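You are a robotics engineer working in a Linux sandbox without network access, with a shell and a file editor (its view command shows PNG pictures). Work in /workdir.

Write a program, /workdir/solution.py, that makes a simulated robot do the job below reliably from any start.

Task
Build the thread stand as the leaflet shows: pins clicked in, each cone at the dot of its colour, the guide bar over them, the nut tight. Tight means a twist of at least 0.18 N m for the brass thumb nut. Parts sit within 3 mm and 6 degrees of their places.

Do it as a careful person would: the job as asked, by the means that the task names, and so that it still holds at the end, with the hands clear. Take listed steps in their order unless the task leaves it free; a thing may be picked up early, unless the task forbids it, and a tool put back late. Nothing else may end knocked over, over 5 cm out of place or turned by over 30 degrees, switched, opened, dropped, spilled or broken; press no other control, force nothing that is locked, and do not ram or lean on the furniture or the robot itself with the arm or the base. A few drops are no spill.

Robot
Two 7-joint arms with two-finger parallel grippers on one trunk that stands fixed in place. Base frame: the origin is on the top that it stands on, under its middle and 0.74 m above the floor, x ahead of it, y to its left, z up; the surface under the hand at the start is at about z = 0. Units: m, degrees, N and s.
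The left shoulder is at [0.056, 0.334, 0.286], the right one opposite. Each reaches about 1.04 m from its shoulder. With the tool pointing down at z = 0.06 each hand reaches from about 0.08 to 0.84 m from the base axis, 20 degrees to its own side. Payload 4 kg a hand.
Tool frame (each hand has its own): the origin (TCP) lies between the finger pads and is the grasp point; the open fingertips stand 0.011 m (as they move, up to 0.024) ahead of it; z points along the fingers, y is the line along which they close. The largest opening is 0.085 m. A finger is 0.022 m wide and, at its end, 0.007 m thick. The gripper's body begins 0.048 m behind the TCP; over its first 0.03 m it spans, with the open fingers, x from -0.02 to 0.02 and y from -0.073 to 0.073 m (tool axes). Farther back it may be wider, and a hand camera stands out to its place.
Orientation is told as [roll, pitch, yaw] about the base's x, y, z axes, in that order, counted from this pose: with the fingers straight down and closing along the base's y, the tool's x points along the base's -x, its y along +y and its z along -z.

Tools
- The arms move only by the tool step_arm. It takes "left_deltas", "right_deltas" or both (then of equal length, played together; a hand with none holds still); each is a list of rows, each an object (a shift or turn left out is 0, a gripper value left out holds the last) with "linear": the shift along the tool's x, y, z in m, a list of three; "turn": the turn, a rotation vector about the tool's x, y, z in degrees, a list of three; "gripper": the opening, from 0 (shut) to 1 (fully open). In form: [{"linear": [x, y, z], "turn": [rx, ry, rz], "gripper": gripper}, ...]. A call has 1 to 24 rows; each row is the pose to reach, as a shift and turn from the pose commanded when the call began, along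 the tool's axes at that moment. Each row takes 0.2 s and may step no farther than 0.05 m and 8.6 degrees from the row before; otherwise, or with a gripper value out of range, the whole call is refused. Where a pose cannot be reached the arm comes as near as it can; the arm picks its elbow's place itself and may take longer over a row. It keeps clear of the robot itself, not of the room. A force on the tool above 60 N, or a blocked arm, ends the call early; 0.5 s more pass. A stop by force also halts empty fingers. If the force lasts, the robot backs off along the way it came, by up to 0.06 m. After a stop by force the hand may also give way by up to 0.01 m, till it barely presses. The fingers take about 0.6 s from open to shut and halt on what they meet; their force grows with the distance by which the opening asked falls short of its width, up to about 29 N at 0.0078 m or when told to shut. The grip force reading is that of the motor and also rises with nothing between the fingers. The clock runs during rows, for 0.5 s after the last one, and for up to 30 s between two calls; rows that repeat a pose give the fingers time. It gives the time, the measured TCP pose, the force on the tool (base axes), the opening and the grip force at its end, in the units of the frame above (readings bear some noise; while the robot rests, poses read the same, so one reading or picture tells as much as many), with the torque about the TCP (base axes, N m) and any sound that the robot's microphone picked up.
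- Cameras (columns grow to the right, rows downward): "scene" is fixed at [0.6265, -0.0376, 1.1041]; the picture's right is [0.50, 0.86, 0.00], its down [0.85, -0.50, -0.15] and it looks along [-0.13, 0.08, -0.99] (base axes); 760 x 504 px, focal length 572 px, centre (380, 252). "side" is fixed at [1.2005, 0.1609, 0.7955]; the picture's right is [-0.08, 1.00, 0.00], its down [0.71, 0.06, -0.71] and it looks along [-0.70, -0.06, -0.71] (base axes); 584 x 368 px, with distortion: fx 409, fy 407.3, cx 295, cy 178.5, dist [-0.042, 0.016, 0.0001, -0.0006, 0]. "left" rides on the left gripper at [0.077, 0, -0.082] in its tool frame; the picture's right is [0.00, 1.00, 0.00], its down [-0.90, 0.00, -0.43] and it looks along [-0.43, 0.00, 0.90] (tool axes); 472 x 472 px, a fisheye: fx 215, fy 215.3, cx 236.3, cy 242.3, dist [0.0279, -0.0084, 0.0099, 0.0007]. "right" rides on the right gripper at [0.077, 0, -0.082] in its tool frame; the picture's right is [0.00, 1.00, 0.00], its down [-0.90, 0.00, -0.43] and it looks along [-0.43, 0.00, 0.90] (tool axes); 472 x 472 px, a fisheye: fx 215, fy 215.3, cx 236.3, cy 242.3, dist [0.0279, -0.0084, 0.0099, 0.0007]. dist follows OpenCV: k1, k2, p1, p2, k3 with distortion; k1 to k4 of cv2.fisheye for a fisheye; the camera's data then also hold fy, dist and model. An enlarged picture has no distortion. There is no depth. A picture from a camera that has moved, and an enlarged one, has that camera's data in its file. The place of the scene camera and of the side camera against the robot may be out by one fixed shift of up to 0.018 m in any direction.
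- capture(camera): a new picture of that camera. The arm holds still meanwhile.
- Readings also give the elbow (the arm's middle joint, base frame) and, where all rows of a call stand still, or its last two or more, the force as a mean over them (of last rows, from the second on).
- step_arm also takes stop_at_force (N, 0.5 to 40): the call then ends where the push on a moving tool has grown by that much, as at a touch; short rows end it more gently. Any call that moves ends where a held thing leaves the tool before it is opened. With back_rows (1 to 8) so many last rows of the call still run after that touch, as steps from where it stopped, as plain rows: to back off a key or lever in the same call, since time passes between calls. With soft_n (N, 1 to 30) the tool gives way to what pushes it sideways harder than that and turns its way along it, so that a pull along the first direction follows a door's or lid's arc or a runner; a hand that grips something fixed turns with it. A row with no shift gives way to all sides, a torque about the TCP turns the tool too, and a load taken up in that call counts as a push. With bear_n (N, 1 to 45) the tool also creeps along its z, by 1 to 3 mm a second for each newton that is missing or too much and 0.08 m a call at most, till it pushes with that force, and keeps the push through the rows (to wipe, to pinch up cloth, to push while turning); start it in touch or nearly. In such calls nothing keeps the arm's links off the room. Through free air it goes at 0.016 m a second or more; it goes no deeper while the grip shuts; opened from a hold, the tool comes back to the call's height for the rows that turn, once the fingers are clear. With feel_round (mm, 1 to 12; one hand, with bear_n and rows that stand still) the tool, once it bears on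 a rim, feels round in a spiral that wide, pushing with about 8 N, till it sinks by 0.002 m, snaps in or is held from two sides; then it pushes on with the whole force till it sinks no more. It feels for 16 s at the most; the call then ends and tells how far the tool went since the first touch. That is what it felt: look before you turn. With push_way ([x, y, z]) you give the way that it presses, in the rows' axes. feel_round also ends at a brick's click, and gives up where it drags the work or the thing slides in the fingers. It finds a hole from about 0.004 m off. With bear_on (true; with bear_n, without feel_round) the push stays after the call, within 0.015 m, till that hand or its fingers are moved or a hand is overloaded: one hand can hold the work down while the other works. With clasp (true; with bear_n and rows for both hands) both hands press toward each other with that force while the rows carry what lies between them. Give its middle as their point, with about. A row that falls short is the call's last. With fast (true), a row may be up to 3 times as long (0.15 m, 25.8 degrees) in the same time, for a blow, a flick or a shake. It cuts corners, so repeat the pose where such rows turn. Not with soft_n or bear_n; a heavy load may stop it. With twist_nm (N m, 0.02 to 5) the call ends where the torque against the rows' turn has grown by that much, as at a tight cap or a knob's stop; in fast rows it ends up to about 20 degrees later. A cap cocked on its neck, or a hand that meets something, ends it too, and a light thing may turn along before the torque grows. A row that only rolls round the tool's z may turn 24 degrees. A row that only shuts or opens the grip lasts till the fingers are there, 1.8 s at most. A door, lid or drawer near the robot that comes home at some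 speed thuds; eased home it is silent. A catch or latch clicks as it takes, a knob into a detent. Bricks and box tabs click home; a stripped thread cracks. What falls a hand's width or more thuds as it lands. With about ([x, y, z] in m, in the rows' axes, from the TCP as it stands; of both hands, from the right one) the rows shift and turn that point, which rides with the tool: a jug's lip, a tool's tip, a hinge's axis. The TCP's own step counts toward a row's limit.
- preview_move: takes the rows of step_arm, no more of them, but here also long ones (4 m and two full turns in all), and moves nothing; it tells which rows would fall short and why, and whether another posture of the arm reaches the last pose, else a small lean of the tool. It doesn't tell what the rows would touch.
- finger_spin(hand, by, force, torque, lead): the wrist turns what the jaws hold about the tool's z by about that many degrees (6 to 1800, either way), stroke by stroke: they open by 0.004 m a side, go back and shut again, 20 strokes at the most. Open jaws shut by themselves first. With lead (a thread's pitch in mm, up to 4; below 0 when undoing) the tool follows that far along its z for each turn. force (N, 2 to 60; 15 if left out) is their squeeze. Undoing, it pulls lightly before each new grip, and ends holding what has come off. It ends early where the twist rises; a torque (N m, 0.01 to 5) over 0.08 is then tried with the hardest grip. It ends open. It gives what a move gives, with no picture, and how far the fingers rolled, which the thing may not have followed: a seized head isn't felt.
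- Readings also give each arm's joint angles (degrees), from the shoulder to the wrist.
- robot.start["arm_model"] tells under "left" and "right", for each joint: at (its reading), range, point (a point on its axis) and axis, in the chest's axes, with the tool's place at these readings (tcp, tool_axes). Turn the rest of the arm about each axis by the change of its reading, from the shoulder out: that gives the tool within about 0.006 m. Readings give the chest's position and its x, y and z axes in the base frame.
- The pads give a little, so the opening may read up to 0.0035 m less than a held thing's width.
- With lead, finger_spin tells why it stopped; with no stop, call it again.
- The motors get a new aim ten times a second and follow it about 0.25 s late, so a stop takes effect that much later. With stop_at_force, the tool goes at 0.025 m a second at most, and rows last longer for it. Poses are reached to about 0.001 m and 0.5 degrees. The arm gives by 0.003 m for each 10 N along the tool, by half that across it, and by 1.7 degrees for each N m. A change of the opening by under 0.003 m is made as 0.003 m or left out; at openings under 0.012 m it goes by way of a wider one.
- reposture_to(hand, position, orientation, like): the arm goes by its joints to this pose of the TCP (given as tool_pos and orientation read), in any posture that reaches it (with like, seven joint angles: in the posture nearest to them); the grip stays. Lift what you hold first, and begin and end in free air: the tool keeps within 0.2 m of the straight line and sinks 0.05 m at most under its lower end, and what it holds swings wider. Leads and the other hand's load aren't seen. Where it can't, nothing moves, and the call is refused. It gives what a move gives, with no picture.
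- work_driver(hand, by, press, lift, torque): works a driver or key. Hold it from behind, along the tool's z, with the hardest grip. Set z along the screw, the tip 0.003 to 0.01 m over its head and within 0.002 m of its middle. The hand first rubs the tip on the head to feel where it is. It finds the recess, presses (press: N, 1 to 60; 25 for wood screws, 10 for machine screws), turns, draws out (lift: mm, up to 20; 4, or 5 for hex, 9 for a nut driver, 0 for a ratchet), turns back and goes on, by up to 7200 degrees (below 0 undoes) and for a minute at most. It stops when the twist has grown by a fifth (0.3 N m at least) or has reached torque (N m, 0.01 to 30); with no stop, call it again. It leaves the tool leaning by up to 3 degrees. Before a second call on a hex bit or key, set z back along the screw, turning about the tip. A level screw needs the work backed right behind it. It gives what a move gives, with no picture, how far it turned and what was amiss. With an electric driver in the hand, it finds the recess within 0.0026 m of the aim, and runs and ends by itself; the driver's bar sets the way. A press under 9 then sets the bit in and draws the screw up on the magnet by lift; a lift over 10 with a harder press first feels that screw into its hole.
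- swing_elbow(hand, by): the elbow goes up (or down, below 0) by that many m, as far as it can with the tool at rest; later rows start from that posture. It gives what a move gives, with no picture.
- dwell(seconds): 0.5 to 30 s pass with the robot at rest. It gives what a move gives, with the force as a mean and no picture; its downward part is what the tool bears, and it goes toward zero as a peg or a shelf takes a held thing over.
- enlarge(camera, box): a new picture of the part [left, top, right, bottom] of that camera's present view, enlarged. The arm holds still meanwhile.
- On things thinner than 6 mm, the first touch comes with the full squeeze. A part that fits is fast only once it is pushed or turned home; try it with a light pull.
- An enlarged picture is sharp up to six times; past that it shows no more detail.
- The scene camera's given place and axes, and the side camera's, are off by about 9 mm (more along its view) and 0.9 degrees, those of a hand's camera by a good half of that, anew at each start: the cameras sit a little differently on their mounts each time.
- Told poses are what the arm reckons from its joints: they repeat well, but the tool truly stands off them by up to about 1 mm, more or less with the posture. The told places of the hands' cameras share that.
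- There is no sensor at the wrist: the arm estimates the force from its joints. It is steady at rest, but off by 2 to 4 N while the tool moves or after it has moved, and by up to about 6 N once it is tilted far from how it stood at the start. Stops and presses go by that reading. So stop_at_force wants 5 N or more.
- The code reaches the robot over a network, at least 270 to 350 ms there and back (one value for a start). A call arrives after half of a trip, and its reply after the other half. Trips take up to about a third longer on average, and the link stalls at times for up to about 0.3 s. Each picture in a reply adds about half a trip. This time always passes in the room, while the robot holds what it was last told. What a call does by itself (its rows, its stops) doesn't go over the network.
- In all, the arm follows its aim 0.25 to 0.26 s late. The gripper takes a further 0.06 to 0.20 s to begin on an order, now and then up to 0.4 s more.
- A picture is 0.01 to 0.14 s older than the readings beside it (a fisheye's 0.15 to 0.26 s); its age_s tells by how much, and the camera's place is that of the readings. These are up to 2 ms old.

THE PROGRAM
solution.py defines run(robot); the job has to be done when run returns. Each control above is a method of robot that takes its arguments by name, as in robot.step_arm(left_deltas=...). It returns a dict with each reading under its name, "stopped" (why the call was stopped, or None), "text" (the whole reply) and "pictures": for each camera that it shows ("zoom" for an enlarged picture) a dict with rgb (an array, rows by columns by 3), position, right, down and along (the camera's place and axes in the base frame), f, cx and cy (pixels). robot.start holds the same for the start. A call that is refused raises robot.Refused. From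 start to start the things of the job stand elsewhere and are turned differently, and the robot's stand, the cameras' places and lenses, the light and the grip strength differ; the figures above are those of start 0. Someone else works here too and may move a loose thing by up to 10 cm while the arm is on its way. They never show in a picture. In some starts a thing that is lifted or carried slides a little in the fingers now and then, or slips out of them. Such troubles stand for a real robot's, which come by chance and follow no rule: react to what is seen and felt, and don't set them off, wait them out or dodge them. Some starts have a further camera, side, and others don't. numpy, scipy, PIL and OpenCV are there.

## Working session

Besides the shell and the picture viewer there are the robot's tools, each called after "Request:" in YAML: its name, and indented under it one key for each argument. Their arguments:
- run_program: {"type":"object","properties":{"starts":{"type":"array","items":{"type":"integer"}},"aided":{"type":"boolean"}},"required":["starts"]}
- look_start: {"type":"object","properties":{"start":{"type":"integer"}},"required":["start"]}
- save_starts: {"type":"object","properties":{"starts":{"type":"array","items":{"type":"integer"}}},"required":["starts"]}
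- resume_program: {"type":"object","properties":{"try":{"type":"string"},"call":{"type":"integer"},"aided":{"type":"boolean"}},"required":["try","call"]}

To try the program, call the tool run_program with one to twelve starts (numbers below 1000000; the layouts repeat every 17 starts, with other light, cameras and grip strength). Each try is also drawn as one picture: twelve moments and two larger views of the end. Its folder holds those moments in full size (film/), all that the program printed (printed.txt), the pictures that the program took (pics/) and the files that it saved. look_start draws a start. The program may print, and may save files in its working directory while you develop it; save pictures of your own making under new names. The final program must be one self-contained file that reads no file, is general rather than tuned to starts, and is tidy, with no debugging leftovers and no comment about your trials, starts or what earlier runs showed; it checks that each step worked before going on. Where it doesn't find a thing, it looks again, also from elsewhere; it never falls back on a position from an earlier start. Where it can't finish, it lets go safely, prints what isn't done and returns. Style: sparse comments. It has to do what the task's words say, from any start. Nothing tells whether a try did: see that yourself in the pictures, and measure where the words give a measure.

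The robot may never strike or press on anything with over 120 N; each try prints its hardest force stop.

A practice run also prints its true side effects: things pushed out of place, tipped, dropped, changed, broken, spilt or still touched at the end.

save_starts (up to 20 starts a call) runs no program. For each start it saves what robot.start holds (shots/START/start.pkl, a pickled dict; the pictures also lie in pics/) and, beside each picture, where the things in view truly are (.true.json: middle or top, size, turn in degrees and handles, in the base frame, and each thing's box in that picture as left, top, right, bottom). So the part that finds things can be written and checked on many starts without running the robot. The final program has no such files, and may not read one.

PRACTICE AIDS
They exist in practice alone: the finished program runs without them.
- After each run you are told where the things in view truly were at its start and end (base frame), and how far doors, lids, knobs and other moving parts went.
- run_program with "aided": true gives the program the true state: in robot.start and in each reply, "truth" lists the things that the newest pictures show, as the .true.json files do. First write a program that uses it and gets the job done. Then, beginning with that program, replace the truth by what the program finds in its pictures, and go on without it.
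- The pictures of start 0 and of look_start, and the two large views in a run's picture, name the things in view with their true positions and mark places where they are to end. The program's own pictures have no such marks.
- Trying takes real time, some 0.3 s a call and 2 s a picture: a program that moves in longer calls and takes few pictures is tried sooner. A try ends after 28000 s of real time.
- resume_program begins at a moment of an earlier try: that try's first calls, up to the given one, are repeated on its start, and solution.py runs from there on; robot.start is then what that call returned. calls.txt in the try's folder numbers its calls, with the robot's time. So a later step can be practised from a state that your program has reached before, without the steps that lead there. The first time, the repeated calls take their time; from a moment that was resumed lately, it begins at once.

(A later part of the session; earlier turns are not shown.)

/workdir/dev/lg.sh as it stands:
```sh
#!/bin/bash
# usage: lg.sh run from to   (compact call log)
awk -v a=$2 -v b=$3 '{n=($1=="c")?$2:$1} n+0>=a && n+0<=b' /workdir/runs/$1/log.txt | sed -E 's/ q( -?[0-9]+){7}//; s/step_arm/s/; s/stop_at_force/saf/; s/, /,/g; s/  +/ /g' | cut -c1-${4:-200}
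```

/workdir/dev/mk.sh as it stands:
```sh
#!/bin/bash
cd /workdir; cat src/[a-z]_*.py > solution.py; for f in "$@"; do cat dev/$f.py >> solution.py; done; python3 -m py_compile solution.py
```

```bash
cd /workdir && dev/lg.sh 030_start32 147 235 170 | grep -v 'best_of\|gauge fit' | head -100
```

```text
147 312s == mount cone holder
147 312s -> seek cone holder 
 c 148 s l 13 [0.5729,0.4442,0.3848] [0.2,22.1,141.5] F [-0.6,0.9,-1.1] Tz 0.08 o 0.0853 0 
149 315s spot cone holder nothing
149 315s spot cone holder [645.07 400.87 26.14] tilt 106 dz 1.5 sup 0.92 seen 0.59 
149 315s at cone holder [645.07 400.87 26.14] -164 tilt 106
149 315s plan left [-164. -1. 0.] hold [-180. 105. 0.] [-12.57 0. 28.64] [645.07 400.87 26.14]
 c 150 s l 12 [0.6749,0.4102,0.1102] [0.1,-0.4,-163.8] F [-1.6,-0.4,0.2] Tz 0.01 o 0.0584 0 
151 333s refind cone holder [0.65 0.25 0. ] tilt 106 dz -0.7 sup 0.88 seen 0.47 
 c 152 s l 1 [0.6759,0.4096,0.0956] [0.1,-0.4,-163.9] F [-1.1,-0.1,1.2] Tz 0.1 o 0.0584 0 
 c 153 s l 14 {'saf': 10} [0.6745,0.4097,0.0298] [-0.2,-0.8,-163.9] F [-0.9,0.1,0.9] Tz 0.24 o 0.0584 0 
 c 154 s l 2 [0.6751,0.4106,0.0307] [-0.2,-0.7,-163.9] F [-1.0,0.1,0.7] Tz 0.21 o 0.0324 39 
 c 155 s l 6 [0.6751,0.4101,0.0812] [-0.2,-0.7,-163.9] F [-0.1,0.6,-1.3] Tz 0.12 o 0.0324 38 
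156 342s SLID 3.64
156 342s -> put_down cone holder
 c 157 s l 24 [0.6853,0.2411,0.0855] [0.0,-2.1,60.0] F [-0.3,0.4,0.6] Tz 0.17 o 0.0324 39 
 c 158 s l 2 [0.6849,0.24,0.0773] [0.0,-2.1,60.0] F [-0.5,0.8,-0.6] Tz 0.23 o 0.0324 38 
 c 160 s l 1 [0.6856,0.2406,0.0624] [0.0,-2.2,60.0] F [-0.5,0.2,0.5] Tz 0.04 o 0.0324 39 
 c 161 s l 7 {'saf': 8} [0.6847,0.2407,0.0382] [0.1,-2.1,60.0] F [-0.4,-0.9,0.3] Tz 0.15 o 0.0324 38 
 c 162 s l 8 {'saf': 6} [0.685,0.2408,0.031] [0.0,-2.1,60.0] F [-0.9,-1.5,1.4] Tz 0.02 o 0.0324 38 
 c 163 s l 2 [0.6852,0.2404,0.0301] [0.1,-2.6,60.0] F [-0.8,-1.5,0.5] Tz -0.07 o 0.058 0 
 c 164 s l 4 [0.6849,0.2408,0.1103] [0.1,-2.6,60.0] F [-1.6,0.2,-0.3] Tz 0.07 o 0.058 0 
164 362s plan left [-120. 50. 0.] hold [ 0. -55. 0.] [-12.64 0. 40.25] [701.69 269.4 24.77]
 c 165 s l 5 [0.6853,0.2396,0.2747] [0.1,-2.5,60.0] F [-0.6,-0.6,-1.4] Tz 0.12 o 0.058 0 
 c 166 s l 5 [0.6845,0.2388,0.3301] [-0.1,4.8,86.2] F [-0.4,-0.2,-0.3] Tz 0.16 o 0.058 0 
 c 167 s l 5 [0.6833,0.2372,0.3302] [0.0,15.4,121.7] F [-0.8,0.2,-1.2] Tz 0.12 o 0.058 0 
 c 168 s l 5 [0.6816,0.2352,0.33] [0.1,26.4,157.6] F [-0.3,0.8,-0.4] Tz -0.15 o 0.058 0 
 c 169 s l 5 [0.6831,0.2361,0.3303] [0.1,36.6,-166.9] F [-0.2,2.2,-0.7] Tz -0.3 o 0.058 0 
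 c 170 swing_elb l 0 {'by': 0.3} [0.6832,0.2356,0.3301] [-0.1,36.6,-167.1] F [-0.6,1.7,-0.9] Tz -0.22 o 0.058 0 ['left hand out of reach,approached as far as the arm can:
 c 171 s l 5 [0.68,0.2322,0.3298] [-0.1,47.1,-131.2] F [-0.6,-0.1,-1.2] Tz -0.09 o 0.058 0 
 c 172 swing_elb l 0 {'by': 0.3} [0.6803,0.2327,0.3299] [-0.2,47.1,-131.4] F [0.2,0.2,-1.4] Tz -0.12 o 0.058 0 ['left hand out of reach,approached as far as the arm can: 
 c 173 s l 5 [0.6813,0.2328,0.1872] [0.0,50.6,-119.7] F [-0.4,1.8,-0.2] Tz 0.07 o 0.058 0 
 c 174 swing_elb l 0 {'by': 0.3} [0.6816,0.2335,0.1872] [0.0,50.4,-119.8] F [-0.1,1.2,-0.7] Tz -0.03 o 0.058 0 ['left hand out of reach,approached as far as the arm can: 
 c 175 s l 4 [0.6798,0.2325,0.1056] [-0.1,50.4,-119.9] F [0.3,0.2,-0.7] Tz 0.05 o 0.058 0 
176 382s refind cone holder [-0.56 -2.07 1.37] tilt 106 dz 0.5 sup 0.74 seen 0.6 
 c 177 s l 1 [0.6801,0.2309,0.0935] [0.1,50.7,-120.0] F [0.0,0.7,-0.5] Tz 0.04 o 0.058 0 
 c 178 s l 14 {'saf': 10} [0.6805,0.2314,0.0273] [0.0,50.7,-120.0] F [0.4,1.3,-0.8] Tz 0.01 o 0.058 0 
 c 179 s l 2 [0.6804,0.2315,0.0273] [0.0,50.7,-120.0] F [0.4,1.3,-0.9] Tz 0.01 o 0.0328 39 
 c 180 s l 3 [0.68,0.2305,0.0579] [0.0,50.6,-120.0] F [1.0,1.0,-1.4] Tz -0.15 o 0.0328 39 
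 c 182 s l 5 [0.68,0.2312,0.1761] [0.0,50.6,-120.0] F [1.4,0.3,-1.5] Tz -0.02 o 0.032 36 
 c 183 s l 5 [0.6795,0.2314,0.3251] [-0.1,50.6,-120.0] F [0.3,0.4,-0.8] Tz 0.01 o 0.032 36 
 c 184 s l 5 [0.5722,0.2333,0.33] [0.1,16.1,-130.7] F [-0.9,-0.1,0.4] Tz 0.02 o 0.032 36 
 c 185 s l 5 [0.4618,0.2356,0.3296] [0.2,-19.5,-141.9] F [0.0,-0.9,-0.3] Tz 0.08 o 0.032 36 
 c 186 s l 5 [0.3553,0.2384,0.324] [0.3,-54.2,-152.4] F [1.0,-1.0,0.2] Tz -0.03 o 0.032 36 
 c 187 s l 5 [0.355,0.2381,0.1842] [-0.3,-54.2,-152.1] F [0.4,-0.9,0.2] Tz -0.01 o 0.032 36 
 c 188 s l 2 [0.3555,0.2384,0.1753] [-0.3,-54.1,-152.0] F [0.1,-0.9,-0.5] Tz -0.03 o 0.032 36 
189 406s SLID 4.436
190 406s fit_base fit base [0.95 0.11 0.24] [-0. 0. 0.02] sup 0.94 seen 0.6
 c 192 s l 3 [0.3758,0.1991,0.1649] [-0.4,-51.6,-151.6] F [-0.2,-1.5,-0.4] Tz -0.04 o 0.032 36 
 c 193 s l 4 {'saf': 10} [0.3759,0.1996,0.148] [-0.4,-51.6,-152.1] F [0.0,-1.3,-0.3] Tz 0.0 o 0.032 36 
 c 194 s l 2 {'saf': 9} [0.3766,0.1993,0.1426] [-0.4,-51.6,-152.1] F [-0.1,-1.0,0.0] Tz -0.11 o 0.032 36 
 c 195 s l 6 {'saf': 9} [0.3765,0.1993,0.1347] [-0.4,-51.6,-152.1] F [0.6,-0.5,0.3] Tz -0.12 o 0.032 36 
 c 196 s l 19 {'saf': 10} [0.3763,0.1994,0.0645] [-0.1,-51.7,-152.4] F [-0.9,0.2,5.7] Tz -0.05 o 0.032 36 
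196 419s entered [0.04 0.15 0.89] 0.1 F [-0.9 0.2 5.7]
197 419s fit_base fit base [-0.82 0.37 -0.14] [-0. 0. 0.2] sup 0.73 seen 0.3
 c 198 s l 2 [0.3763,0.1994,0.0645] [0.0,-51.7,-152.4] F [-0.5,-0.7,0.4] Tz -0.02 o 0.0584 0 
 c 199 s l 5 [0.3763,0.1992,0.1428] [0.0,-51.6,-151.9] F [0.1,-1.6,-0.6] Tz -0.14 o 0.0584 0 
 c 200 s l 1 [0.3761,0.1994,0.1445] [-0.1,-51.8,-152.4] F [0.5,-2.0,-0.4] Tz -0.36 o 0.0584 0 
201 424s == mount cone holder
201 424s plan left [-180. 12. 0.] hold [-180. 12. 0.] [ 0. 0. 38.] [785.33 331.26 0. ]
 c 202 s l 5 [0.4145,0.1843,0.2963] [0.0,-30.5,-152.3] F [-0.2,-0.6,-1.1] Tz 0.08 o 0.0584 0 
 c 203 s l 5 [0.5722,0.2514,0.3306] [0.0,-10.7,-165.8] F [-1.0,1.2,-0.3] Tz 0.09 o 0.0584 0 
 c 204 s l 5 [0.7397,0.3303,0.3114] [0.1,6.3,179.7] F [0.1,-0.1,-0.6] Tz 0.02 o 0.0584 0 
 c 205 s l 5 [0.7828,0.3306,0.1295] [-0.2,11.8,179.7] F [-0.3,-0.5,-0.3] Tz -0.04 o 0.0584 0 
 c 206 s l 2 [0.7858,0.3303,0.1181] [-0.1,12.1,-179.8] F [-0.7,0.8,0.0] Tz 0.17 o 0.0584 0 
207 436s refind cone holder [ 1.9 -3.45 0. ] tilt 0 dz 0.7 sup 0.89 seen 0.8 
 c 208 s l 1 [0.7875,0.3272,0.103] [-0.1,12.1,-179.8] F [0.0,1.1,0.7] Tz -0.01 o 0.0584 0 
 c 209 s l 14 {'saf': 10} [0.7874,0.3271,0.0377] [-0.1,12.0,179.7] F [-0.6,0.1,0.2] Tz 0.24 o 0.0584 0 
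210 441s fetch fit cone holder [ 0.02 -0.09 0.33] [0.09 0.05 0. ] sup 0.86 seen 0.78
 c 211 s l 2 [0.7875,0.3272,0.0383] [0.0,12.0,179.7] F [-0.6,0.1,0.3] Tz 0.25 o 0.0348 38 
 c 212 s l 3 [0.7882,0.328,0.0676] [0.0,12.1,179.7] F [-1.2,0.7,-0.5] Tz 0.06 o 0.0348 39 
 c 213 s l 24 [0.3886,0.0864,0.1749] [-0.2,11.9,-92.4] F [-0.1,0.8,0.1] Tz 0.2 o 0.0335 39 
215 451s fit_base fit base [-0.62 0.1 0.14] [ 0. 0. -0.1] sup 0.96 seen 0.6
 c 217 s l 2 [0.3902,0.1195,0.1658] [0.7,11.8,-92.2] F [-0.2,0.4,0.4] Tz 0.06 o 0.0335 39 
 c 218 s l 5 {'saf': 10} [0.3895,0.1197,0.1429] [1.1,11.9,-92.1] F [0.2,0.2,-0.2] Tz 0.18 o 0.0335 39 
 c 219 s l 2 {'saf': 9} [0.3899,0.1195,0.1382] [1.1,11.8,-92.1] F [0.4,0.6,-0.3] Tz 0.08 o 0.0335 39 
 c 220 s l 6 {'saf': 9} [0.3898,0.1202,0.1311] [1.1,11.9,-92.1] F [0.2,0.7,-0.1] Tz 0.17 o 0.0335 39 
 c 221 s l 19 {'saf': 10} [0.3897,0.1197,0.0588] [1.0,11.8,-92.1] F [-0.4,0.6,2.8] Tz 0.15 o 0.0335 39 
221 465s entered [ 0.81 -0.2 -0.18] 0.2 F [-0.4 0.6 2.8]
222 465s fit_base fit base [ 0.04 -0.43 -0.04] [ 0. 0. -0.07] sup 0.99 seen 0.45
 c 223 s l 2 [0.3896,0.1196,0.0588] [1.0,11.8,-92.1] F [-0.1,0.3,-0.5] Tz 0.12 o 0.0584 0 
 c 224 s l 5 [0.3894,0.1199,0.1376] [1.1,11.8,-92.1] F [-0.9,0.0,-1.1] Tz 0.12 o 0.0584 0 
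225 470s == mount red cone
225 470s plan left [ 60. -12. 0.] hold [ 60. -12. 0.] [ 0. 0. 80.] [721.17 429.89 0. ]
 c 226 s l 24 [0.6533,0.3658,0.1659] [0.6,-7.1,102.4] F [0.9,0.7,-0.1] Tz 0.09 o 0.0684 0 
 c 227 s l 8 [0.7208,0.4303,0.1615] [0.0,-12.1,60.4] F [-0.4,0.5,-0.9] Tz 0.14 o 0.0684 0 
 c 228 swing_elb l 0 {'by': 0.3} [0.7208,0.4297,0.1615] [0.0,-12.1,60.4] F [0.4,0.4,-0.3] Tz 0.12 o 0.0684 0 ['left hand out of reach,approached as far as the arm can: ro
 c 229 s l 1 [0.7208,0.43,0.1599] [0.0,-12.1,59.9] F [0.3,0.8,-0.2] Tz 0.16 o 0.0684 0 
230 481s refind cone [ 4.11 -1.89 0. ] tilt 0 dz -0.1 sup 0.97 seen 0.9 red
 c 231 s l 1 [0.7254,0.4278,0.1447] [0.0,-12.1,59.9] F [0.0,0.2,0.1] Tz 0.24 o 0.0684 0 
 c 232 s l 13 {'saf': 10} [0.7251,0.4279,0.0795] [0.0,-12.1,59.9] F [-0.3,0.3,-0.4] Tz 0.16 o 0.0684 0 
233 487s fetch fit cone [0.01 0.02 0.42] [ 0.03 -0. -0. ] sup 0.9 seen 0.88
 c 234 s l 2 [0.7252,0.428,0.0804] [-0.1,-12.1,59.9] F [-0.3,0.1,-0.5] Tz 0.11 o 0.046 39 
 c 235 s l 3 [0.7252,0.4284,0.1099] [-0.1,-12.1,59.9] F [0.1,0.2,-0.9] Tz 0.08 o 0.046 38 
```

```bash
cd /workdir && dev/mk.sh debug x7 && rm -rf tmp/src_031 && cp -r src tmp/src_031
```

```text
(no output)
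```

Request:
run_program:
  starts: [1,3,6,8,12,27]

```text
start 1: the program ran to its end; ended at 1170 s after 482 calls; force stops 0; side effects: none; picture: runs/031_start1/film.png
truly, at the start (base frame, m): thread stand base middle [0.389, 0.134, 0.024], turned 84.0 degrees; cone holder middle [0.463, 0.331, 0.025], turned 140.0 degrees; red thread cone middle [0.74, 0.349, 0.053], turned 170.0 degrees; cone holder middle [0.637, 0.154, 0.025], turned -40.0 degrees; yellow thread cone middle [0.518, 0.406, 0.053], turned 102.0 degrees; cone holder middle [0.766, 0.234, 0.025], turned -13.0 degrees; blue thread cone middle [0.552, 0.233, 0.053], turned 32.0 degrees; square mast middle [0.377, -0.115, 0.127], turned 49.0 degrees; thread guide bar middle [0.228, -0.069, 0.019], turned 63.0 degrees; spool pin middle [0.281, -0.226, 0.051], turned 49.0 degrees; spool pin middle [0.311, -0.191, 0.051], turned 49.0 degrees; spool pin middle [0.342, -0.155, 0.051], turned 49.0 degrees; brass thumb nut middle [0.45, -0.043, 0.008], turned 149.0 degrees; pin block middle [0.33, -0.169, 0.013], turned 49.0 degrees; wooden rest middle [0.235, -0.073, 0.007], turned 63.0 degrees; black thread cone middle [0.647, 0.315, 0.053], turned 45.0 degrees
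truly, at the end (base frame, m): thread stand base middle [0.389, 0.134, 0.024], turned 84.0 degrees; cone holder middle [0.399, 0.054, 0.045], turned -136.0 degrees; red thread cone middle [0.4, 0.055, 0.078], turned -117.0 degrees; cone holder middle [0.408, 0.132, 0.045], turned 46.0 degrees; yellow thread cone middle [0.408, 0.131, 0.078], turned 166.0 degrees; cone holder middle [0.416, 0.209, 0.045], turned -129.0 degrees; blue thread cone middle [0.416, 0.21, 0.078], turned 97.0 degrees; square mast middle [0.344, 0.139, 0.143], turned -7.0 degrees; thread guide bar middle [0.374, 0.134, 0.25], turned 82.0 degrees; spool pin middle [0.4, 0.054, 0.051], turned 83.0 degrees; spool pin middle [0.407, 0.132, 0.051], turned 24.0 degrees; spool pin middle [0.415, 0.21, 0.051], turned 145.0 degrees; brass thumb nut middle [0.345, 0.138, 0.263], turned -79.0 degrees; thread stand leaflet middle [0.391, 0.544, 0.133], turned 49.0 degrees
Trouble with the pin: the pin slipped out of the fingers.
Trouble with the cone holder: the cone holder is not between the fingers.
Trouble with the cone holder: the cone holder slipped out of the fingers.
Trouble with the red cone: the red cone slipped out of the fingers.
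Trouble with the mast: the mast slipped out of the fingers.
Trouble with the guide bar: the guide bar slipped out of the fingers.
Trouble with the nut: the nut slipped out of the fingers.

start 3: the program ran to its end; ended at 495 s after 226 calls; force stops 0; side effects: none; picture: runs/031_start3/film.png
truly, at the start (base frame, m): thread stand base middle [0.402, 0.132, 0.024], turned -108.0 degrees; cone holder middle [0.558, 0.017, 0.025], turned 90.0 degrees; red thread cone middle [0.65, 0.493, 0.053], turned -15.0 degrees; cone holder middle [0.491, 0.476, 0.025], turned 52.0 degrees; yellow thread cone middle [0.419, 0.39, 0.053], turned -100.0 degrees; cone holder middle [0.759, 0.406, 0.025], turned 77.0 degrees; blue thread cone middle [0.539, 0.3, 0.053], turned 125.0 degrees; square mast middle [0.319, -0.063, 0.127], turned 61.0 degrees; thread guide bar middle [0.137, -0.038, 0.019], turned 54.0 degrees; spool pin middle [0.248, -0.192, 0.051], turned 61.0 degrees; spool pin middle [0.271, -0.151, 0.051], turned 61.0 degrees; spool pin middle [0.294, -0.11, 0.051], turned 61.0 degrees; brass thumb nut middle [0.439, -0.047, 0.008], turned -108.0 degrees; thread stand leaflet middle [0.292, 0.5, 0.133], turned 45.0 degrees; black thread cone middle [0.612, 0.35, 0.053], turned 45.0 degrees; pin block middle [0.284, -0.126, 0.013], turned 61.0 degrees
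truly, at the end (base frame, m): thread stand base middle [0.402, 0.132, 0.024], turned -108.0 degrees; cone holder middle [0.558, 0.017, 0.025], turned 90.0 degrees; red thread cone middle [0.65, 0.493, 0.053], turned -15.0 degrees; cone holder middle [0.516, 0.44, 0.018], turned 103.0 degrees; yellow thread cone middle [0.419, 0.39, 0.053], turned -100.0 degrees; cone holder middle [0.759, 0.406, 0.025], turned 77.0 degrees; blue thread cone middle [0.539, 0.3, 0.053], turned 125.0 degrees; square mast middle [0.319, -0.063, 0.127], turned 61.0 degrees; thread guide bar middle [0.137, -0.038, 0.019], turned 54.0 degrees; spool pin middle [0.408, 0.213, 0.051], turned 81.0 degrees; spool pin middle [0.384, 0.138, 0.051], turned 33.0 degrees; spool pin middle [0.36, 0.063, 0.051], turned 94.0 degrees; brass thumb nut middle [0.439, -0.047, 0.008], turned -108.0 degrees; thread stand leaflet middle [0.293, 0.5, 0.133], turned 46.0 degrees
Trouble with the pin: the pin slipped out of the fingers.
Trouble with the cone holder: the cone holder slipped out of the fingers.
Trouble with the cone holder: the fingers did not close on the cone holder.
Trouble with the cone holder: the fingers did not close on the cone holder.
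Trouble with the cone holder: the fingers did not close on the cone holder.
Trouble with the cone holder: the fingers did not close on the cone holder.
Trouble with the cone holder: the fingers did not close on the cone holder.
Trouble with the cone holder: the fingers did not close on the cone holder.
Trouble with the cone holder: the fingers did not close on the cone holder.
Not finished: the cone holder could not be fitted.
Not done: cone holder, cone holder, cone holder, red cone, yellow cone, blue cone, mast, guide bar, nut

start 6: the program ran to its end; ended at 1136 s after 457 calls; force stops 0; side effects: none; picture: runs/031_start6/film.png
truly, at the start (base frame, m): thread stand base middle [0.485, 0.149, 0.024], turned 129.0 degrees; cone holder middle [0.671, 0.247, 0.025], turned -25.0 degrees; red thread cone middle [0.777, 0.444, 0.053], turned 160.0 degrees; cone holder middle [0.618, 0.493, 0.025], turned 4.0 degrees; yellow thread cone middle [0.487, 0.403, 0.053], turned 73.0 degrees; cone holder middle [0.83, 0.332, 0.025], turned 12.0 degrees; blue thread cone middle [0.563, 0.267, 0.053], turned 61.0 degrees; square mast middle [0.356, -0.091, 0.127], turned 37.0 degrees; thread guide bar middle [0.259, 0.071, 0.019], turned 65.0 degrees; spool pin middle [0.239, -0.18, 0.051], turned 37.0 degrees; spool pin middle [0.276, -0.151, 0.051], turned 37.0 degrees; spool pin middle [0.314, -0.123, 0.051], turned 37.0 degrees; brass thumb nut middle [0.442, -0.01, 0.008], turned -6.0 degrees; thread stand leaflet middle [0.356, 0.523, 0.133], turned 47.0 degrees; pin block middle [0.299, -0.134, 0.013], turned 37.0 degrees; wooden rest middle [0.266, 0.068, 0.007], turned 65.0 degrees
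truly, at the end (base frame, m): thread stand base middle [0.485, 0.149, 0.024], turned 129.0 degrees; cone holder middle [0.45, 0.221, 0.045], turned 162.0 degrees; red thread cone middle [0.547, 0.1, 0.078], turned 16.0 degrees; cone holder middle [0.548, 0.1, 0.045], turned 88.0 degrees; yellow thread cone middle [0.499, 0.16, 0.078], turned -58.0 degrees; cone holder middle [0.499, 0.16, 0.045], turned 79.0 degrees; blue thread cone middle [0.45, 0.22, 0.078], turned -170.0 degrees; square mast middle [0.449, 0.12, 0.143], turned 128.0 degrees; thread guide bar middle [0.473, 0.139, 0.25], turned 127.0 degrees; spool pin middle [0.548, 0.1, 0.051], turned -123.0 degrees; spool pin middle [0.5, 0.16, 0.051], turned -91.0 degrees; spool pin middle [0.451, 0.221, 0.051], turned 108.0 degrees; brass thumb nut middle [0.45, 0.121, 0.263], turned 111.0 degrees; thread stand leaflet middle [0.356, 0.523, 0.133], turned 47.0 degrees
Trouble with the pin: the pin slipped out of the fingers.
Trouble with the cone holder: the cone holder slipped out of the fingers.
Trouble with the red cone: the red cone slipped out of the fingers.
Trouble with the mast: the mast slipped out of the fingers.
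Trouble with the guide bar: the guide bar slipped out of the fingers.
Trouble with the nut: the nut slipped out of the fingers.

start 8: the program ran to its end; ended at 751 s after 307 calls; force stops 0; side effects: stand pin on the floor; picture: runs/031_start8/film.png
truly, at the start (base frame, m): thread stand base middle [0.363, 0.103, 0.024], turned -45.0 degrees; cone holder middle [0.692, 0.162, 0.025], turned 7.0 degrees; red thread cone middle [0.72, 0.298, 0.053], turned 18.0 degrees; cone holder middle [0.39, 0.272, 0.025], turned 31.0 degrees; yellow thread cone middle [0.481, 0.219, 0.053], turned -100.0 degrees; cone holder middle [0.565, 0.375, 0.025], turned 65.0 degrees; blue thread cone middle [0.583, 0.147, 0.053], turned -139.0 degrees; square mast middle [0.372, -0.085, 0.127], turned 53.0 degrees; thread guide bar middle [0.148, -0.013, 0.019], turned 37.0 degrees; spool pin middle [0.284, -0.203, 0.051], turned 53.0 degrees; spool pin middle [0.312, -0.165, 0.051], turned 53.0 degrees; spool pin middle [0.34, -0.128, 0.051], turned 53.0 degrees; brass thumb nut middle [0.517, -0.015, 0.008], turned 26.0 degrees; black thread cone middle [0.612, 0.279, 0.053], turned 45.0 degrees; pin block middle [0.329, -0.143, 0.013], turned 53.0 degrees; thread stand leaflet middle [0.368, 0.511, 0.133], turned 41.0 degrees
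truly, at the end (base frame, m): thread stand base middle [0.363, 0.103, 0.024], turned -45.0 degrees; cone holder middle [0.692, 0.162, 0.025], turned 7.0 degrees; red thread cone middle [0.72, 0.298, 0.053], turned 18.0 degrees; cone holder middle [0.39, 0.272, 0.025], turned 31.0 degrees; yellow thread cone middle [0.481, 0.219, 0.053], turned -100.0 degrees; cone holder middle [0.565, 0.375, 0.025], turned 65.0 degrees; blue thread cone middle [0.583, 0.147, 0.053], turned -139.0 degrees; square mast middle [0.372, -0.085, 0.127], turned 53.0 degrees; thread guide bar middle [0.148, -0.013, 0.019], turned 37.0 degrees; spool pin middle [0.729, 0.221, -0.735], turned 150.0 degrees; spool pin middle [0.312, -0.165, 0.051], turned 53.0 degrees; spool pin middle [0.34, -0.128, 0.051], turned 53.0 degrees; brass thumb nut middle [0.517, -0.015, 0.008], turned 26.0 degrees; thread stand leaflet middle [0.368, 0.511, 0.133], turned 41.0 degrees
Trouble with the pin: the pin slipped out of the fingers.
Trouble with the pin: the pin jammed.
Trouble with the pin: the pin jammed.
Trouble with the pin: the pin is nowhere to be seen.
Trouble with the pin: the pin is nowhere to be seen.
Trouble with the pin: the pin is nowhere to be seen.
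Trouble with the pin: the pin is nowhere to be seen.
Trouble with the pin: the pin is nowhere to be seen.
Not finished: the pin could not be fitted.
Not done: pin, pin, pin, cone holder, cone holder, cone holder, red cone, yellow cone, blue cone, mast, guide bar, nut

start 12: the program ran to its end; ended at 1004 s after 425 calls; force stops 0; side effects: stand nut was dropped, not set down; stand pin was dropped, not set down; stand cone red was dropped, not set down; picture: runs/031_start12/film.png
truly, at the start (base frame, m): thread stand base middle [0.399, 0.164, 0.024], turned 52.0 degrees; cone holder middle [0.564, 0.107, 0.025], turned -21.0 degrees; red thread cone middle [0.743, 0.487, 0.053], turned -156.0 degrees; cone holder middle [0.275, 0.307, 0.025], turned -48.0 degrees; yellow thread cone middle [0.459, 0.412, 0.053], turned -69.0 degrees; cone holder middle [0.682, 0.28, 0.025], turned -18.0 degrees; blue thread cone middle [0.631, 0.162, 0.053], turned 129.0 degrees; square mast middle [0.339, -0.098, 0.127], turned 34.0 degrees; thread guide bar middle [0.164, 0.059, 0.019], turned 47.0 degrees; spool pin middle [0.217, -0.18, 0.051], turned 34.0 degrees; spool pin middle [0.256, -0.154, 0.051], turned 34.0 degrees; spool pin middle [0.295, -0.127, 0.051], turned 34.0 degrees; brass thumb nut middle [0.516, 0.016, 0.008], turned 66.0 degrees; black thread cone middle [0.612, 0.35, 0.053], turned 45.0 degrees; thread stand leaflet middle [0.319, 0.564, 0.133], turned 45.0 degrees; pin block middle [0.279, -0.138, 0.013], turned 34.0 degrees
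truly, at the end (base frame, m): thread stand base middle [0.399, 0.164, 0.024], turned 52.0 degrees; cone holder middle [0.414, 0.153, 0.045], turned -69.0 degrees; red thread cone middle [0.367, 0.091, 0.078], turned -38.0 degrees; cone holder middle [0.366, 0.091, 0.045], turned -141.0 degrees; yellow thread cone middle [0.414, 0.153, 0.078], turned -59.0 degrees; cone holder middle [0.462, 0.214, 0.045], turned -67.0 degrees; blue thread cone middle [0.462, 0.214, 0.078], turned 180.0 degrees; square mast middle [0.363, 0.193, 0.143], turned 50.0 degrees; thread guide bar middle [0.386, 0.173, 0.25], turned 49.0 degrees; spool pin middle [0.366, 0.091, 0.051], turned 106.0 degrees; spool pin middle [0.414, 0.153, 0.051], turned 92.0 degrees; spool pin middle [0.463, 0.214, 0.051], turned 71.0 degrees; brass thumb nut middle [0.363, 0.193, 0.262], turned 159.0 degrees; thread stand leaflet middle [0.319, 0.564, 0.133], turned 45.0 degrees
Trouble with the pin: the pin slipped out of the fingers.
Trouble with the cone holder: the cone holder slipped out of the fingers.
Trouble with the red cone: the red cone slipped out of the fingers.
Trouble with the mast: the mast slipped out of the fingers.
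Trouble with the guide bar: the guide bar slipped out of the fingers.
Trouble with the guide bar: the right arm has no clear route.
Trouble with the nut: the nut slipped out of the fingers.

start 27: the program ran to its end; ended at 738 s after 373 calls; force stops 0; side effects: none; picture: runs/031_start27/film.png
truly, at the start (base frame, m): thread stand base middle [0.374, 0.206, 0.024], turned 108.0 degrees; cone holder middle [0.687, 0.266, 0.025], turned -63.0 degrees; red thread cone middle [0.688, 0.479, 0.053], turned -152.0 degrees; cone holder middle [0.518, 0.05, 0.025], turned -36.0 degrees; yellow thread cone middle [0.529, 0.409, 0.053], turned -102.0 degrees; cone holder middle [0.789, 0.45, 0.025], turned -36.0 degrees; blue thread cone middle [0.602, 0.221, 0.053], turned 62.0 degrees; square mast middle [0.345, -0.056, 0.127], turned 63.0 degrees; thread guide bar middle [0.129, 0.11, 0.019], turned 58.0 degrees; spool pin middle [0.277, -0.187, 0.051], turned 63.0 degrees; spool pin middle [0.299, -0.145, 0.051], turned 63.0 degrees; spool pin middle [0.321, -0.103, 0.051], turned 63.0 degrees; brass thumb nut middle [0.444, 0.014, 0.008], turned 25.0 degrees; pin block middle [0.312, -0.12, 0.013], turned 63.0 degrees; black thread cone middle [0.612, 0.35, 0.053], turned 45.0 degrees; thread stand leaflet middle [0.339, 0.557, 0.133], turned 42.0 degrees
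truly, at the end (base frame, m): thread stand base middle [0.374, 0.206, 0.024], turned 108.0 degrees; cone holder middle [0.393, 0.212, 0.045], turned -53.0 degrees; red thread cone middle [0.417, 0.138, 0.078], turned 11.0 degrees; cone holder middle [0.416, 0.137, 0.045], turned 127.0 degrees; yellow thread cone middle [0.392, 0.212, 0.078], turned 106.0 degrees; cone holder middle [0.368, 0.286, 0.045], turned 73.0 degrees; blue thread cone middle [0.368, 0.286, 0.078], turned 156.0 degrees; square mast middle [0.33, 0.191, 0.143], turned 108.0 degrees; thread guide bar middle [-0.018, 0.094, 0.005], turned 118.0 degrees; spool pin middle [0.417, 0.138, 0.051], turned 14.0 degrees; spool pin middle [0.392, 0.212, 0.051], turned -118.0 degrees; spool pin middle [0.368, 0.286, 0.051], turned -152.0 degrees; brass thumb nut middle [0.444, 0.014, 0.008], turned 25.0 degrees; thread stand leaflet middle [0.339, 0.557, 0.133], turned 42.0 degrees
Trouble with the pin: the pin slipped out of the fingers.
Trouble with the cone holder: the cone holder slipped out of the fingers.
Trouble with the cone holder: the cone holder slipped out of the fingers.
Trouble with the red cone: the red cone slipped out of the fingers.
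Trouble with the blue cone: the hand met something on its way down to the blue cone.
Trouble with the mast: the mast slipped out of the fingers.
Trouble with the guide bar: the guide bar slipped out of the fingers.
Trouble with the guide bar: the guide bar is out of reach.
Trouble with the guide bar: the guide bar is out of reach.
Trouble with the guide bar: the guide bar is out of reach.
Trouble with the guide bar: the guide bar is out of reach.
Trouble with the guide bar: the guide bar is out of reach.
Trouble with the guide bar: the guide bar is out of reach.
Trouble with the guide bar: the guide bar is out of reach.
Not finished: the guide bar could not be fitted.
Not done: guide bar, nut
```

```bash
cd /workdir && grep -n '!!\|FORCED' runs/031_start3/log.txt | head; dev/lg.sh 031_start3 128 175 190 | head -70
```

```text
85:38 96s FORCED DROP pin [ 258.48 -165.16  349.84]
86:38 96s !! TROUBLE in bring the pin slipped out of the fingers
252:172 352s FORCED DROP cone holder [490.55 476.73 168.22]
253:172 352s !! TROUBLE in bring the cone holder slipped out of the fingers
269:181 377s !! TROUBLE in fetch the fingers did not close on the cone holder
279:188 393s !! TROUBLE in fetch the fingers did not close on the cone holder
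289:195 412s !! TROUBLE in fetch the fingers did not close on the cone holder
299:202 430s !! TROUBLE in fetch the fingers did not close on the cone holder
309:209 446s !! TROUBLE in fetch the fingers did not close on the cone holder
319:216 467s !! TROUBLE in fetch the fingers did not close on the cone holder
128 279s gauge fit pin [ 0.53 0.19 -0.04] [0.01 0.3 0. ] sup 0.88 seen 0.78
128 279s gauge best_of pin [ 0.61 0.24 -0.17] [-0.01 0.34 0. ] sup 0.88 seen 0.78
129 279s fit_base fit base [ 0.34 0.11 -0.37] [ 0. 0. -0.31] sup 0.88 seen 0.88
 c 130 s l 1 [0.3838,0.1392,0.1185] [-0.2,-0.2,32.8] F [0.9,1.9,-0.6] Tz 0.13 o 0.0099 28 
 c 131 s l 5 {'saf': 10} [0.3833,0.1385,0.0952] [-0.2,-0.2,32.7] F [-0.7,0.8,-0.3] Tz 0.07 o 0.0099 28 
 c 132 s l 2 {'saf': 9} [0.3837,0.1387,0.0909] [-0.2,-0.2,32.7] F [0.4,0.3,-0.3] Tz 0.24 o 0.0099 28 
 c 133 s l 6 {'saf': 9} [0.384,0.1386,0.0839] [-0.2,-0.2,32.7] F [0.0,0.3,0.9] Tz 0.22 o 0.0099 27 
 c 134 s l 3 {'saf': 10} [0.3841,0.1389,0.0755] [-0.2,-0.2,32.7] F [0.0,0.2,-1.9] Tz 0.12 o 0.0099 28 ['stopped in row 3 (left hand): FORCE']
134 289s entered [ 0.45 -0.14 1.87] 0.2 F [ 0. 0.2 -1.9]
135 289s fit_base fit base [-0.15 -0.11 0.26] [ 0. 0. -0.] sup 0.79 seen 0.65
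 c 136 s l 5 {'bear_n': 18} [0.3842,0.1388,0.0735] [-0.1,-0.3,32.8] F [-4.0,3.7,18.3] Tz 0.16 o 0.0099 28 ['heard: snap']
 c 137 s l 2 [0.3842,0.139,0.0734] [-0.1,-0.2,32.8] F [0.4,0.7,0.9] Tz 0.18 o 0.0317 0 
 c 138 s l 4 [0.384,0.1391,0.1456] [0.1,-0.1,32.7] F [0.3,0.4,0.3] Tz -0.19 o 0.0317 0 
 c 139 s l 1 [0.3849,0.1386,0.1535] [0.0,-0.1,32.7] F [-0.7,1.2,-1.4] Tz -0.28 o 0.0317 0 
140 296s seen_in_seat best_of pin [ 0.16 -0.11 -0.37] [ 0.08 0.34 -0. ] sup 0.91 seen 0.73
140 296s == mount pin
140 296s plan left [-259. 0. 0.] hold [40. 0. 0.] [ 0. 0. 68.] [ 294.26 -109.06 6. ]
 c 141 s l 20 [0.2938,-0.1089,0.1541] [-0.1,0.1,101.3] F [-0.1,0.0,0.5] Tz 0.16 o 0.0317 0 
142 302s refind pin block [-0.19 -0.06 0. ] tilt 0 dz -0.5 sup 0.89 seen 0.8 
143 302s sight best_of pin [ 0.08 0.42 -0.36] [ 0.16 0.01 -0. ] sup 0.95 seen 0.69
 c 144 s l 1 [0.2945,-0.1087,0.1389] [-0.2,0.2,101.2] F [-1.2,0.7,0.6] Tz 0.26 o 0.0317 0 
 c 145 s l 14 {'saf': 10} [0.2941,-0.109,0.0732] [0.3,-0.2,101.3] F [-0.6,1.8,0.9] Tz 0.19 o 0.0317 0 
146 308s fetch fit pin [-0.22 0.25 -0.1 ] [-0.12 -0.01 0. ] sup 0.93 seen 0.69
 c 147 s l 2 [0.2942,-0.1093,0.0741] [0.3,-0.1,101.3] F [-0.3,1.9,1.9] Tz 0.13 o 0.0099 28 
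 c 148 s l 3 [0.295,-0.1088,0.1046] [0.2,0.0,101.3] F [0.4,1.2,-1.4] Tz -0.21 o 0.0099 28 
 c 149 s l 24 [0.3519,0.0734,0.1283] [0.3,0.1,132.4] F [-1.1,0.5,0.1] Tz 0.12 o 0.0099 28 
 c 150 s l 1 [0.3522,0.0732,0.1282] [0.3,0.0,132.4] F [-1.0,0.3,0.1] Tz 0.11 o 0.0099 27 
151 318s gauge fit pin [ 0.08 -0.06 -0.09] [-0.41 0.2 -0. ] sup 0.84 seen 0.77
151 318s gauge best_of pin [ 0.08 -0.06 -0.09] [-0.41 0.2 -0. ] sup 0.84 seen 0.77
152 318s fit_base fit base [-0.56 0.1 0.1 ] [0. 0. 0.] sup 0.79 seen 0.79
 c 153 s l 1 [0.3611,0.0636,0.1182] [-0.1,-0.2,132.4] F [0.1,1.2,-0.8] Tz 0.18 o 0.0099 28 
 c 154 s l 5 {'saf': 10} [0.3603,0.0639,0.096] [-0.1,-0.2,132.4] F [-0.4,0.5,-0.1] Tz 0.18 o 0.0099 28 
 c 155 s l 2 {'saf': 9} [0.3603,0.0638,0.091] [-0.1,-0.2,132.4] F [0.0,0.6,-0.1] Tz 0.14 o 0.0099 28 
 c 156 s l 6 {'saf': 9} [0.3598,0.0639,0.084] [-0.1,-0.2,132.4] F [0.3,1.3,1.3] Tz 0.13 o 0.0099 28 
 c 157 s l 3 {'saf': 10} [0.3604,0.0633,0.0768] [-0.1,-0.2,132.4] F [-0.5,1.5,10.4] Tz 0.1 o 0.0099 28 
157 328s entered [ 0.16 -0.39 2.7 ] 0.0 F [-0.5 1.5 10.4]
158 328s fit_base fit base [-0.24 -0.43 -0.35] [-0. -0. 0.29] sup 0.88 seen 0.45
 c 159 s l 5 {'bear_n': 18} [0.3606,0.0632,0.0741] [-0.2,0.0,132.4] F [-1.9,3.4,16.8] Tz 0.04 o 0.0099 28 ['heard: snap']
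 c 160 s l 2 [0.3606,0.0632,0.074] [-0.1,-0.1,132.4] F [-0.2,1.3,1.3] Tz 0.06 o 0.0317 0 
 c 161 s l 4 [0.3603,0.0629,0.1461] [0.0,-0.4,132.4] F [0.0,1.0,-0.3] Tz 0.13 o 0.0317 0 
 c 162 s l 1 [0.36,0.0639,0.154] [-0.2,0.0,132.4] F [0.5,0.2,-0.3] Tz 0.06 o 0.0317 0 
163 335s seen_in_seat best_of pin [ 0.15 0.04 -1.75] [0.44 0.15 0. ] sup 0.93 seen 0.71
163 335s == mount cone holder
163 335s plan left [-240. -12. 0.] hold [-240. -12. 0.] [ 0. 0. 38.] [491.66 477.53 0. ]
 c 164 s l 16 [0.4912,0.4783,0.1185] [0.0,-12.0,120.2] F [0.2,1.4,0.8] Tz 0.06 o 0.0588 0 
165 340s refind cone holder [-0.9 -0.61 0. ] tilt 0 dz -0.5 sup 0.88 seen 0.8 
 c 166 s l 1 [0.4904,0.4774,0.1031] [0.0,-12.0,120.2] F [-1.1,0.1,-0.3] Tz 0.1 o 0.0588 0 
 c 167 s l 14 {'saf': 10} [0.491,0.4773,0.0381] [0.0,-12.0,120.2] F [-0.1,1.2,-0.2] Tz 0.2 o 0.0588 0 
168 345s fetch fit cone holder [-0.24 0.51 -0.28] [0.49 0.22 0. ] sup 0.94 seen 0.78
 c 169 s l 2 [0.4909,0.4772,0.0378] [0.0,-12.0,119.8] F [0.1,1.5,-0.5] Tz 0.13 o 0.0335 28 
 c 170 s l 3 [0.4913,0.4768,0.0688] [0.0,-11.9,119.8] F [-0.3,1.5,-1.4] Tz -0.11 o 0.0335 27 
 c 171 s l 2 [0.4913,0.4769,0.0956] [-0.1,-11.9,119.8] F [0.4,0.9,-1.1] Tz -0.15 o 0.0335 28 
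 c 172 s l 3 [0.4906,0.4766,0.1813] [-0.1,-11.9,119.8] F [-0.4,0.7,-0.1] Tz -0.07 o 0.0455 0 
172 352s FORCED DROP cone holder [490.55 476.73 168.22]
172 352s !! TROUBLE in bring the cone holder slipped out of the fingers
172 352s -> recover cone holder
 c 173 s l 2 [0.4906,0.4765,0.181] [-0.1,-12.0,119.8] F [-0.5,0.7,-0.1] Tz -0.07 o 0.0585 0 
 c 174 s l 4 [0.4905,0.4769,0.2612] [-0.1,-11.9,119.8] F [-0.1,1.2,-0.6] Tz -0.2 o 0.0585 0 
174 356s -> seek cone holder 
 c 175 s l 15 [0.4785,0.4716,0.3846] [0.0,22.1,-161.3] F [0.3,0.8,-0.2] Tz -0.11 o 0.0853 0 
```

```bash
cd /workdir && dev/lg.sh 031_start3 176 196 190 | head -50; ls runs/031_start3/v17[6-9]* runs/031_start3/v18*
```

```text
176 360s finds best_of cone holder [0. 0. 0.] [0. 0. 0.] sup 0.0 seen 0.0
176 360s spot cone holder nothing
176 360s spot cone holder [494.26 433.55 26.14] tilt 106 dz -1.1 sup 0.89 seen 0.59 
176 360s at cone holder [494.26 433.55 26.14] -162 tilt 106
176 360s plan left [-162. -1. 0.] hold [-180. 105. 0.] [-12.57 0. 40.64] [494.26 433.55 26.14]
 c 177 s l 10 [0.5342,0.4463,0.1064] [0.2,-0.6,-162.1] F [-0.4,0.8,-0.2] Tz 0.02 o 0.0585 0 
178 370s refind cone holder [-0.18 -0.06 0. ] tilt 106 dz -1.3 sup 0.66 seen 0.79 
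 c 179 s l 1 [0.5342,0.4465,0.0922] [-0.2,-0.8,-162.2] F [-0.7,1.9,-0.2] Tz 0.04 o 0.0585 0 
 c 180 s l 13 {'saf': 10} [0.5346,0.4465,0.0269] [-0.2,-0.8,-162.2] F [-0.3,1.2,0.8] Tz 0.19 o 0.0585 0 
 c 181 s l 2 [0.5344,0.4467,0.0269] [-0.2,-0.9,-162.5] F [-0.4,1.2,-0.3] Tz 0.04 o 0.0291 28 
181 377s !! TROUBLE in fetch the fingers did not close on the cone holder
181 377s -> recover cone holder
 c 182 s l 2 [0.5344,0.4467,0.0269] [-0.2,-0.9,-162.5] F [-0.1,1.2,-0.7] Tz 0.03 o 0.058 0 
 c 183 s l 4 [0.5343,0.4466,0.1068] [-0.2,-0.8,-162.5] F [-0.5,2.0,-0.4] Tz -0.13 o 0.058 0 
183 380s plan left [-162. -1. 0.] hold [-180. 105. 0.] [-12.57 0. 40.64] [494.08 433.49 26.14]
 c 184 s l 5 [0.5346,0.4467,0.1075] [-0.2,-0.9,-162.5] F [-0.8,0.5,-0.4] Tz -0.14 o 0.058 0 
185 386s refind cone holder [-1.13 -0.17 0. ] tilt 106 dz -3.3 sup 0.68 seen 0.8 
 c 186 s l 1 [0.5332,0.4473,0.0921] [0.1,-0.6,-161.6] F [-0.2,1.3,0.7] Tz 0.19 o 0.058 0 
 c 187 s l 13 {'saf': 10} [0.5334,0.4468,0.0274] [0.1,-0.6,-161.7] F [-0.1,1.3,-0.3] Tz -0.02 o 0.058 0 
 c 188 s l 2 [0.5333,0.4469,0.0269] [0.1,-0.6,-161.7] F [-0.7,1.0,-0.5] Tz -0.02 o 0.0296 28 
188 393s !! TROUBLE in fetch the fingers did not close on the cone holder
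188 393s -> recover cone holder
 c 189 s l 2 [0.5333,0.4469,0.0269] [0.1,-0.6,-161.7] F [-0.5,0.9,-0.6] Tz -0.01 o 0.0585 0 
 c 190 s l 4 [0.5332,0.4471,0.107] [0.1,-0.5,-161.7] F [-0.4,1.3,-0.3] Tz 0.04 o 0.0585 0 
190 396s plan left [-162. -21. 0.] hold [-180. 85. 0.] [-11.38 0. 15.06] [492.95 433.31 26.14]
 c 191 s l 6 [0.5095,0.4392,0.1129] [-0.1,-20.6,-161.6] F [0.6,1.4,-1.0] Tz -0.13 o 0.0585 0 
192 404s refind cone holder [-0.19 -0.04 0. ] tilt 106 dz -3.0 sup 0.72 seen 0.8 
 c 193 s l 1 [0.509,0.4387,0.098] [-0.1,-20.6,-161.1] F [0.9,-0.1,0.6] Tz -0.04 o 0.0585 0 
 c 194 s l 13 {'saf': 10} [0.5096,0.439,0.0323] [-0.1,-20.6,-161.1] F [0.7,1.3,-0.4] Tz 0.27 o 0.0585 0 
 c 195 s l 2 [0.5093,0.4394,0.0328] [-0.1,-20.6,-161.0] F [1.0,1.0,-0.3] Tz 0.2 o 0.0481 28 
195 412s !! TROUBLE in fetch the fingers did not close on the cone holder
195 412s -> recover cone holder
 c 196 s l 2 [0.5093,0.4394,0.0328] [-0.1,-20.6,-161.0] F [1.0,0.9,-0.4] Tz 0.19 o 0.058 0 
runs/031_start3/v176_finds_bes_cone.jpg
runs/031_start3/v176_spot_coneL.jpg
runs/031_start3/v178_refind_coneL.jpg
runs/031_start3/v185_refind_coneL.jpg
```

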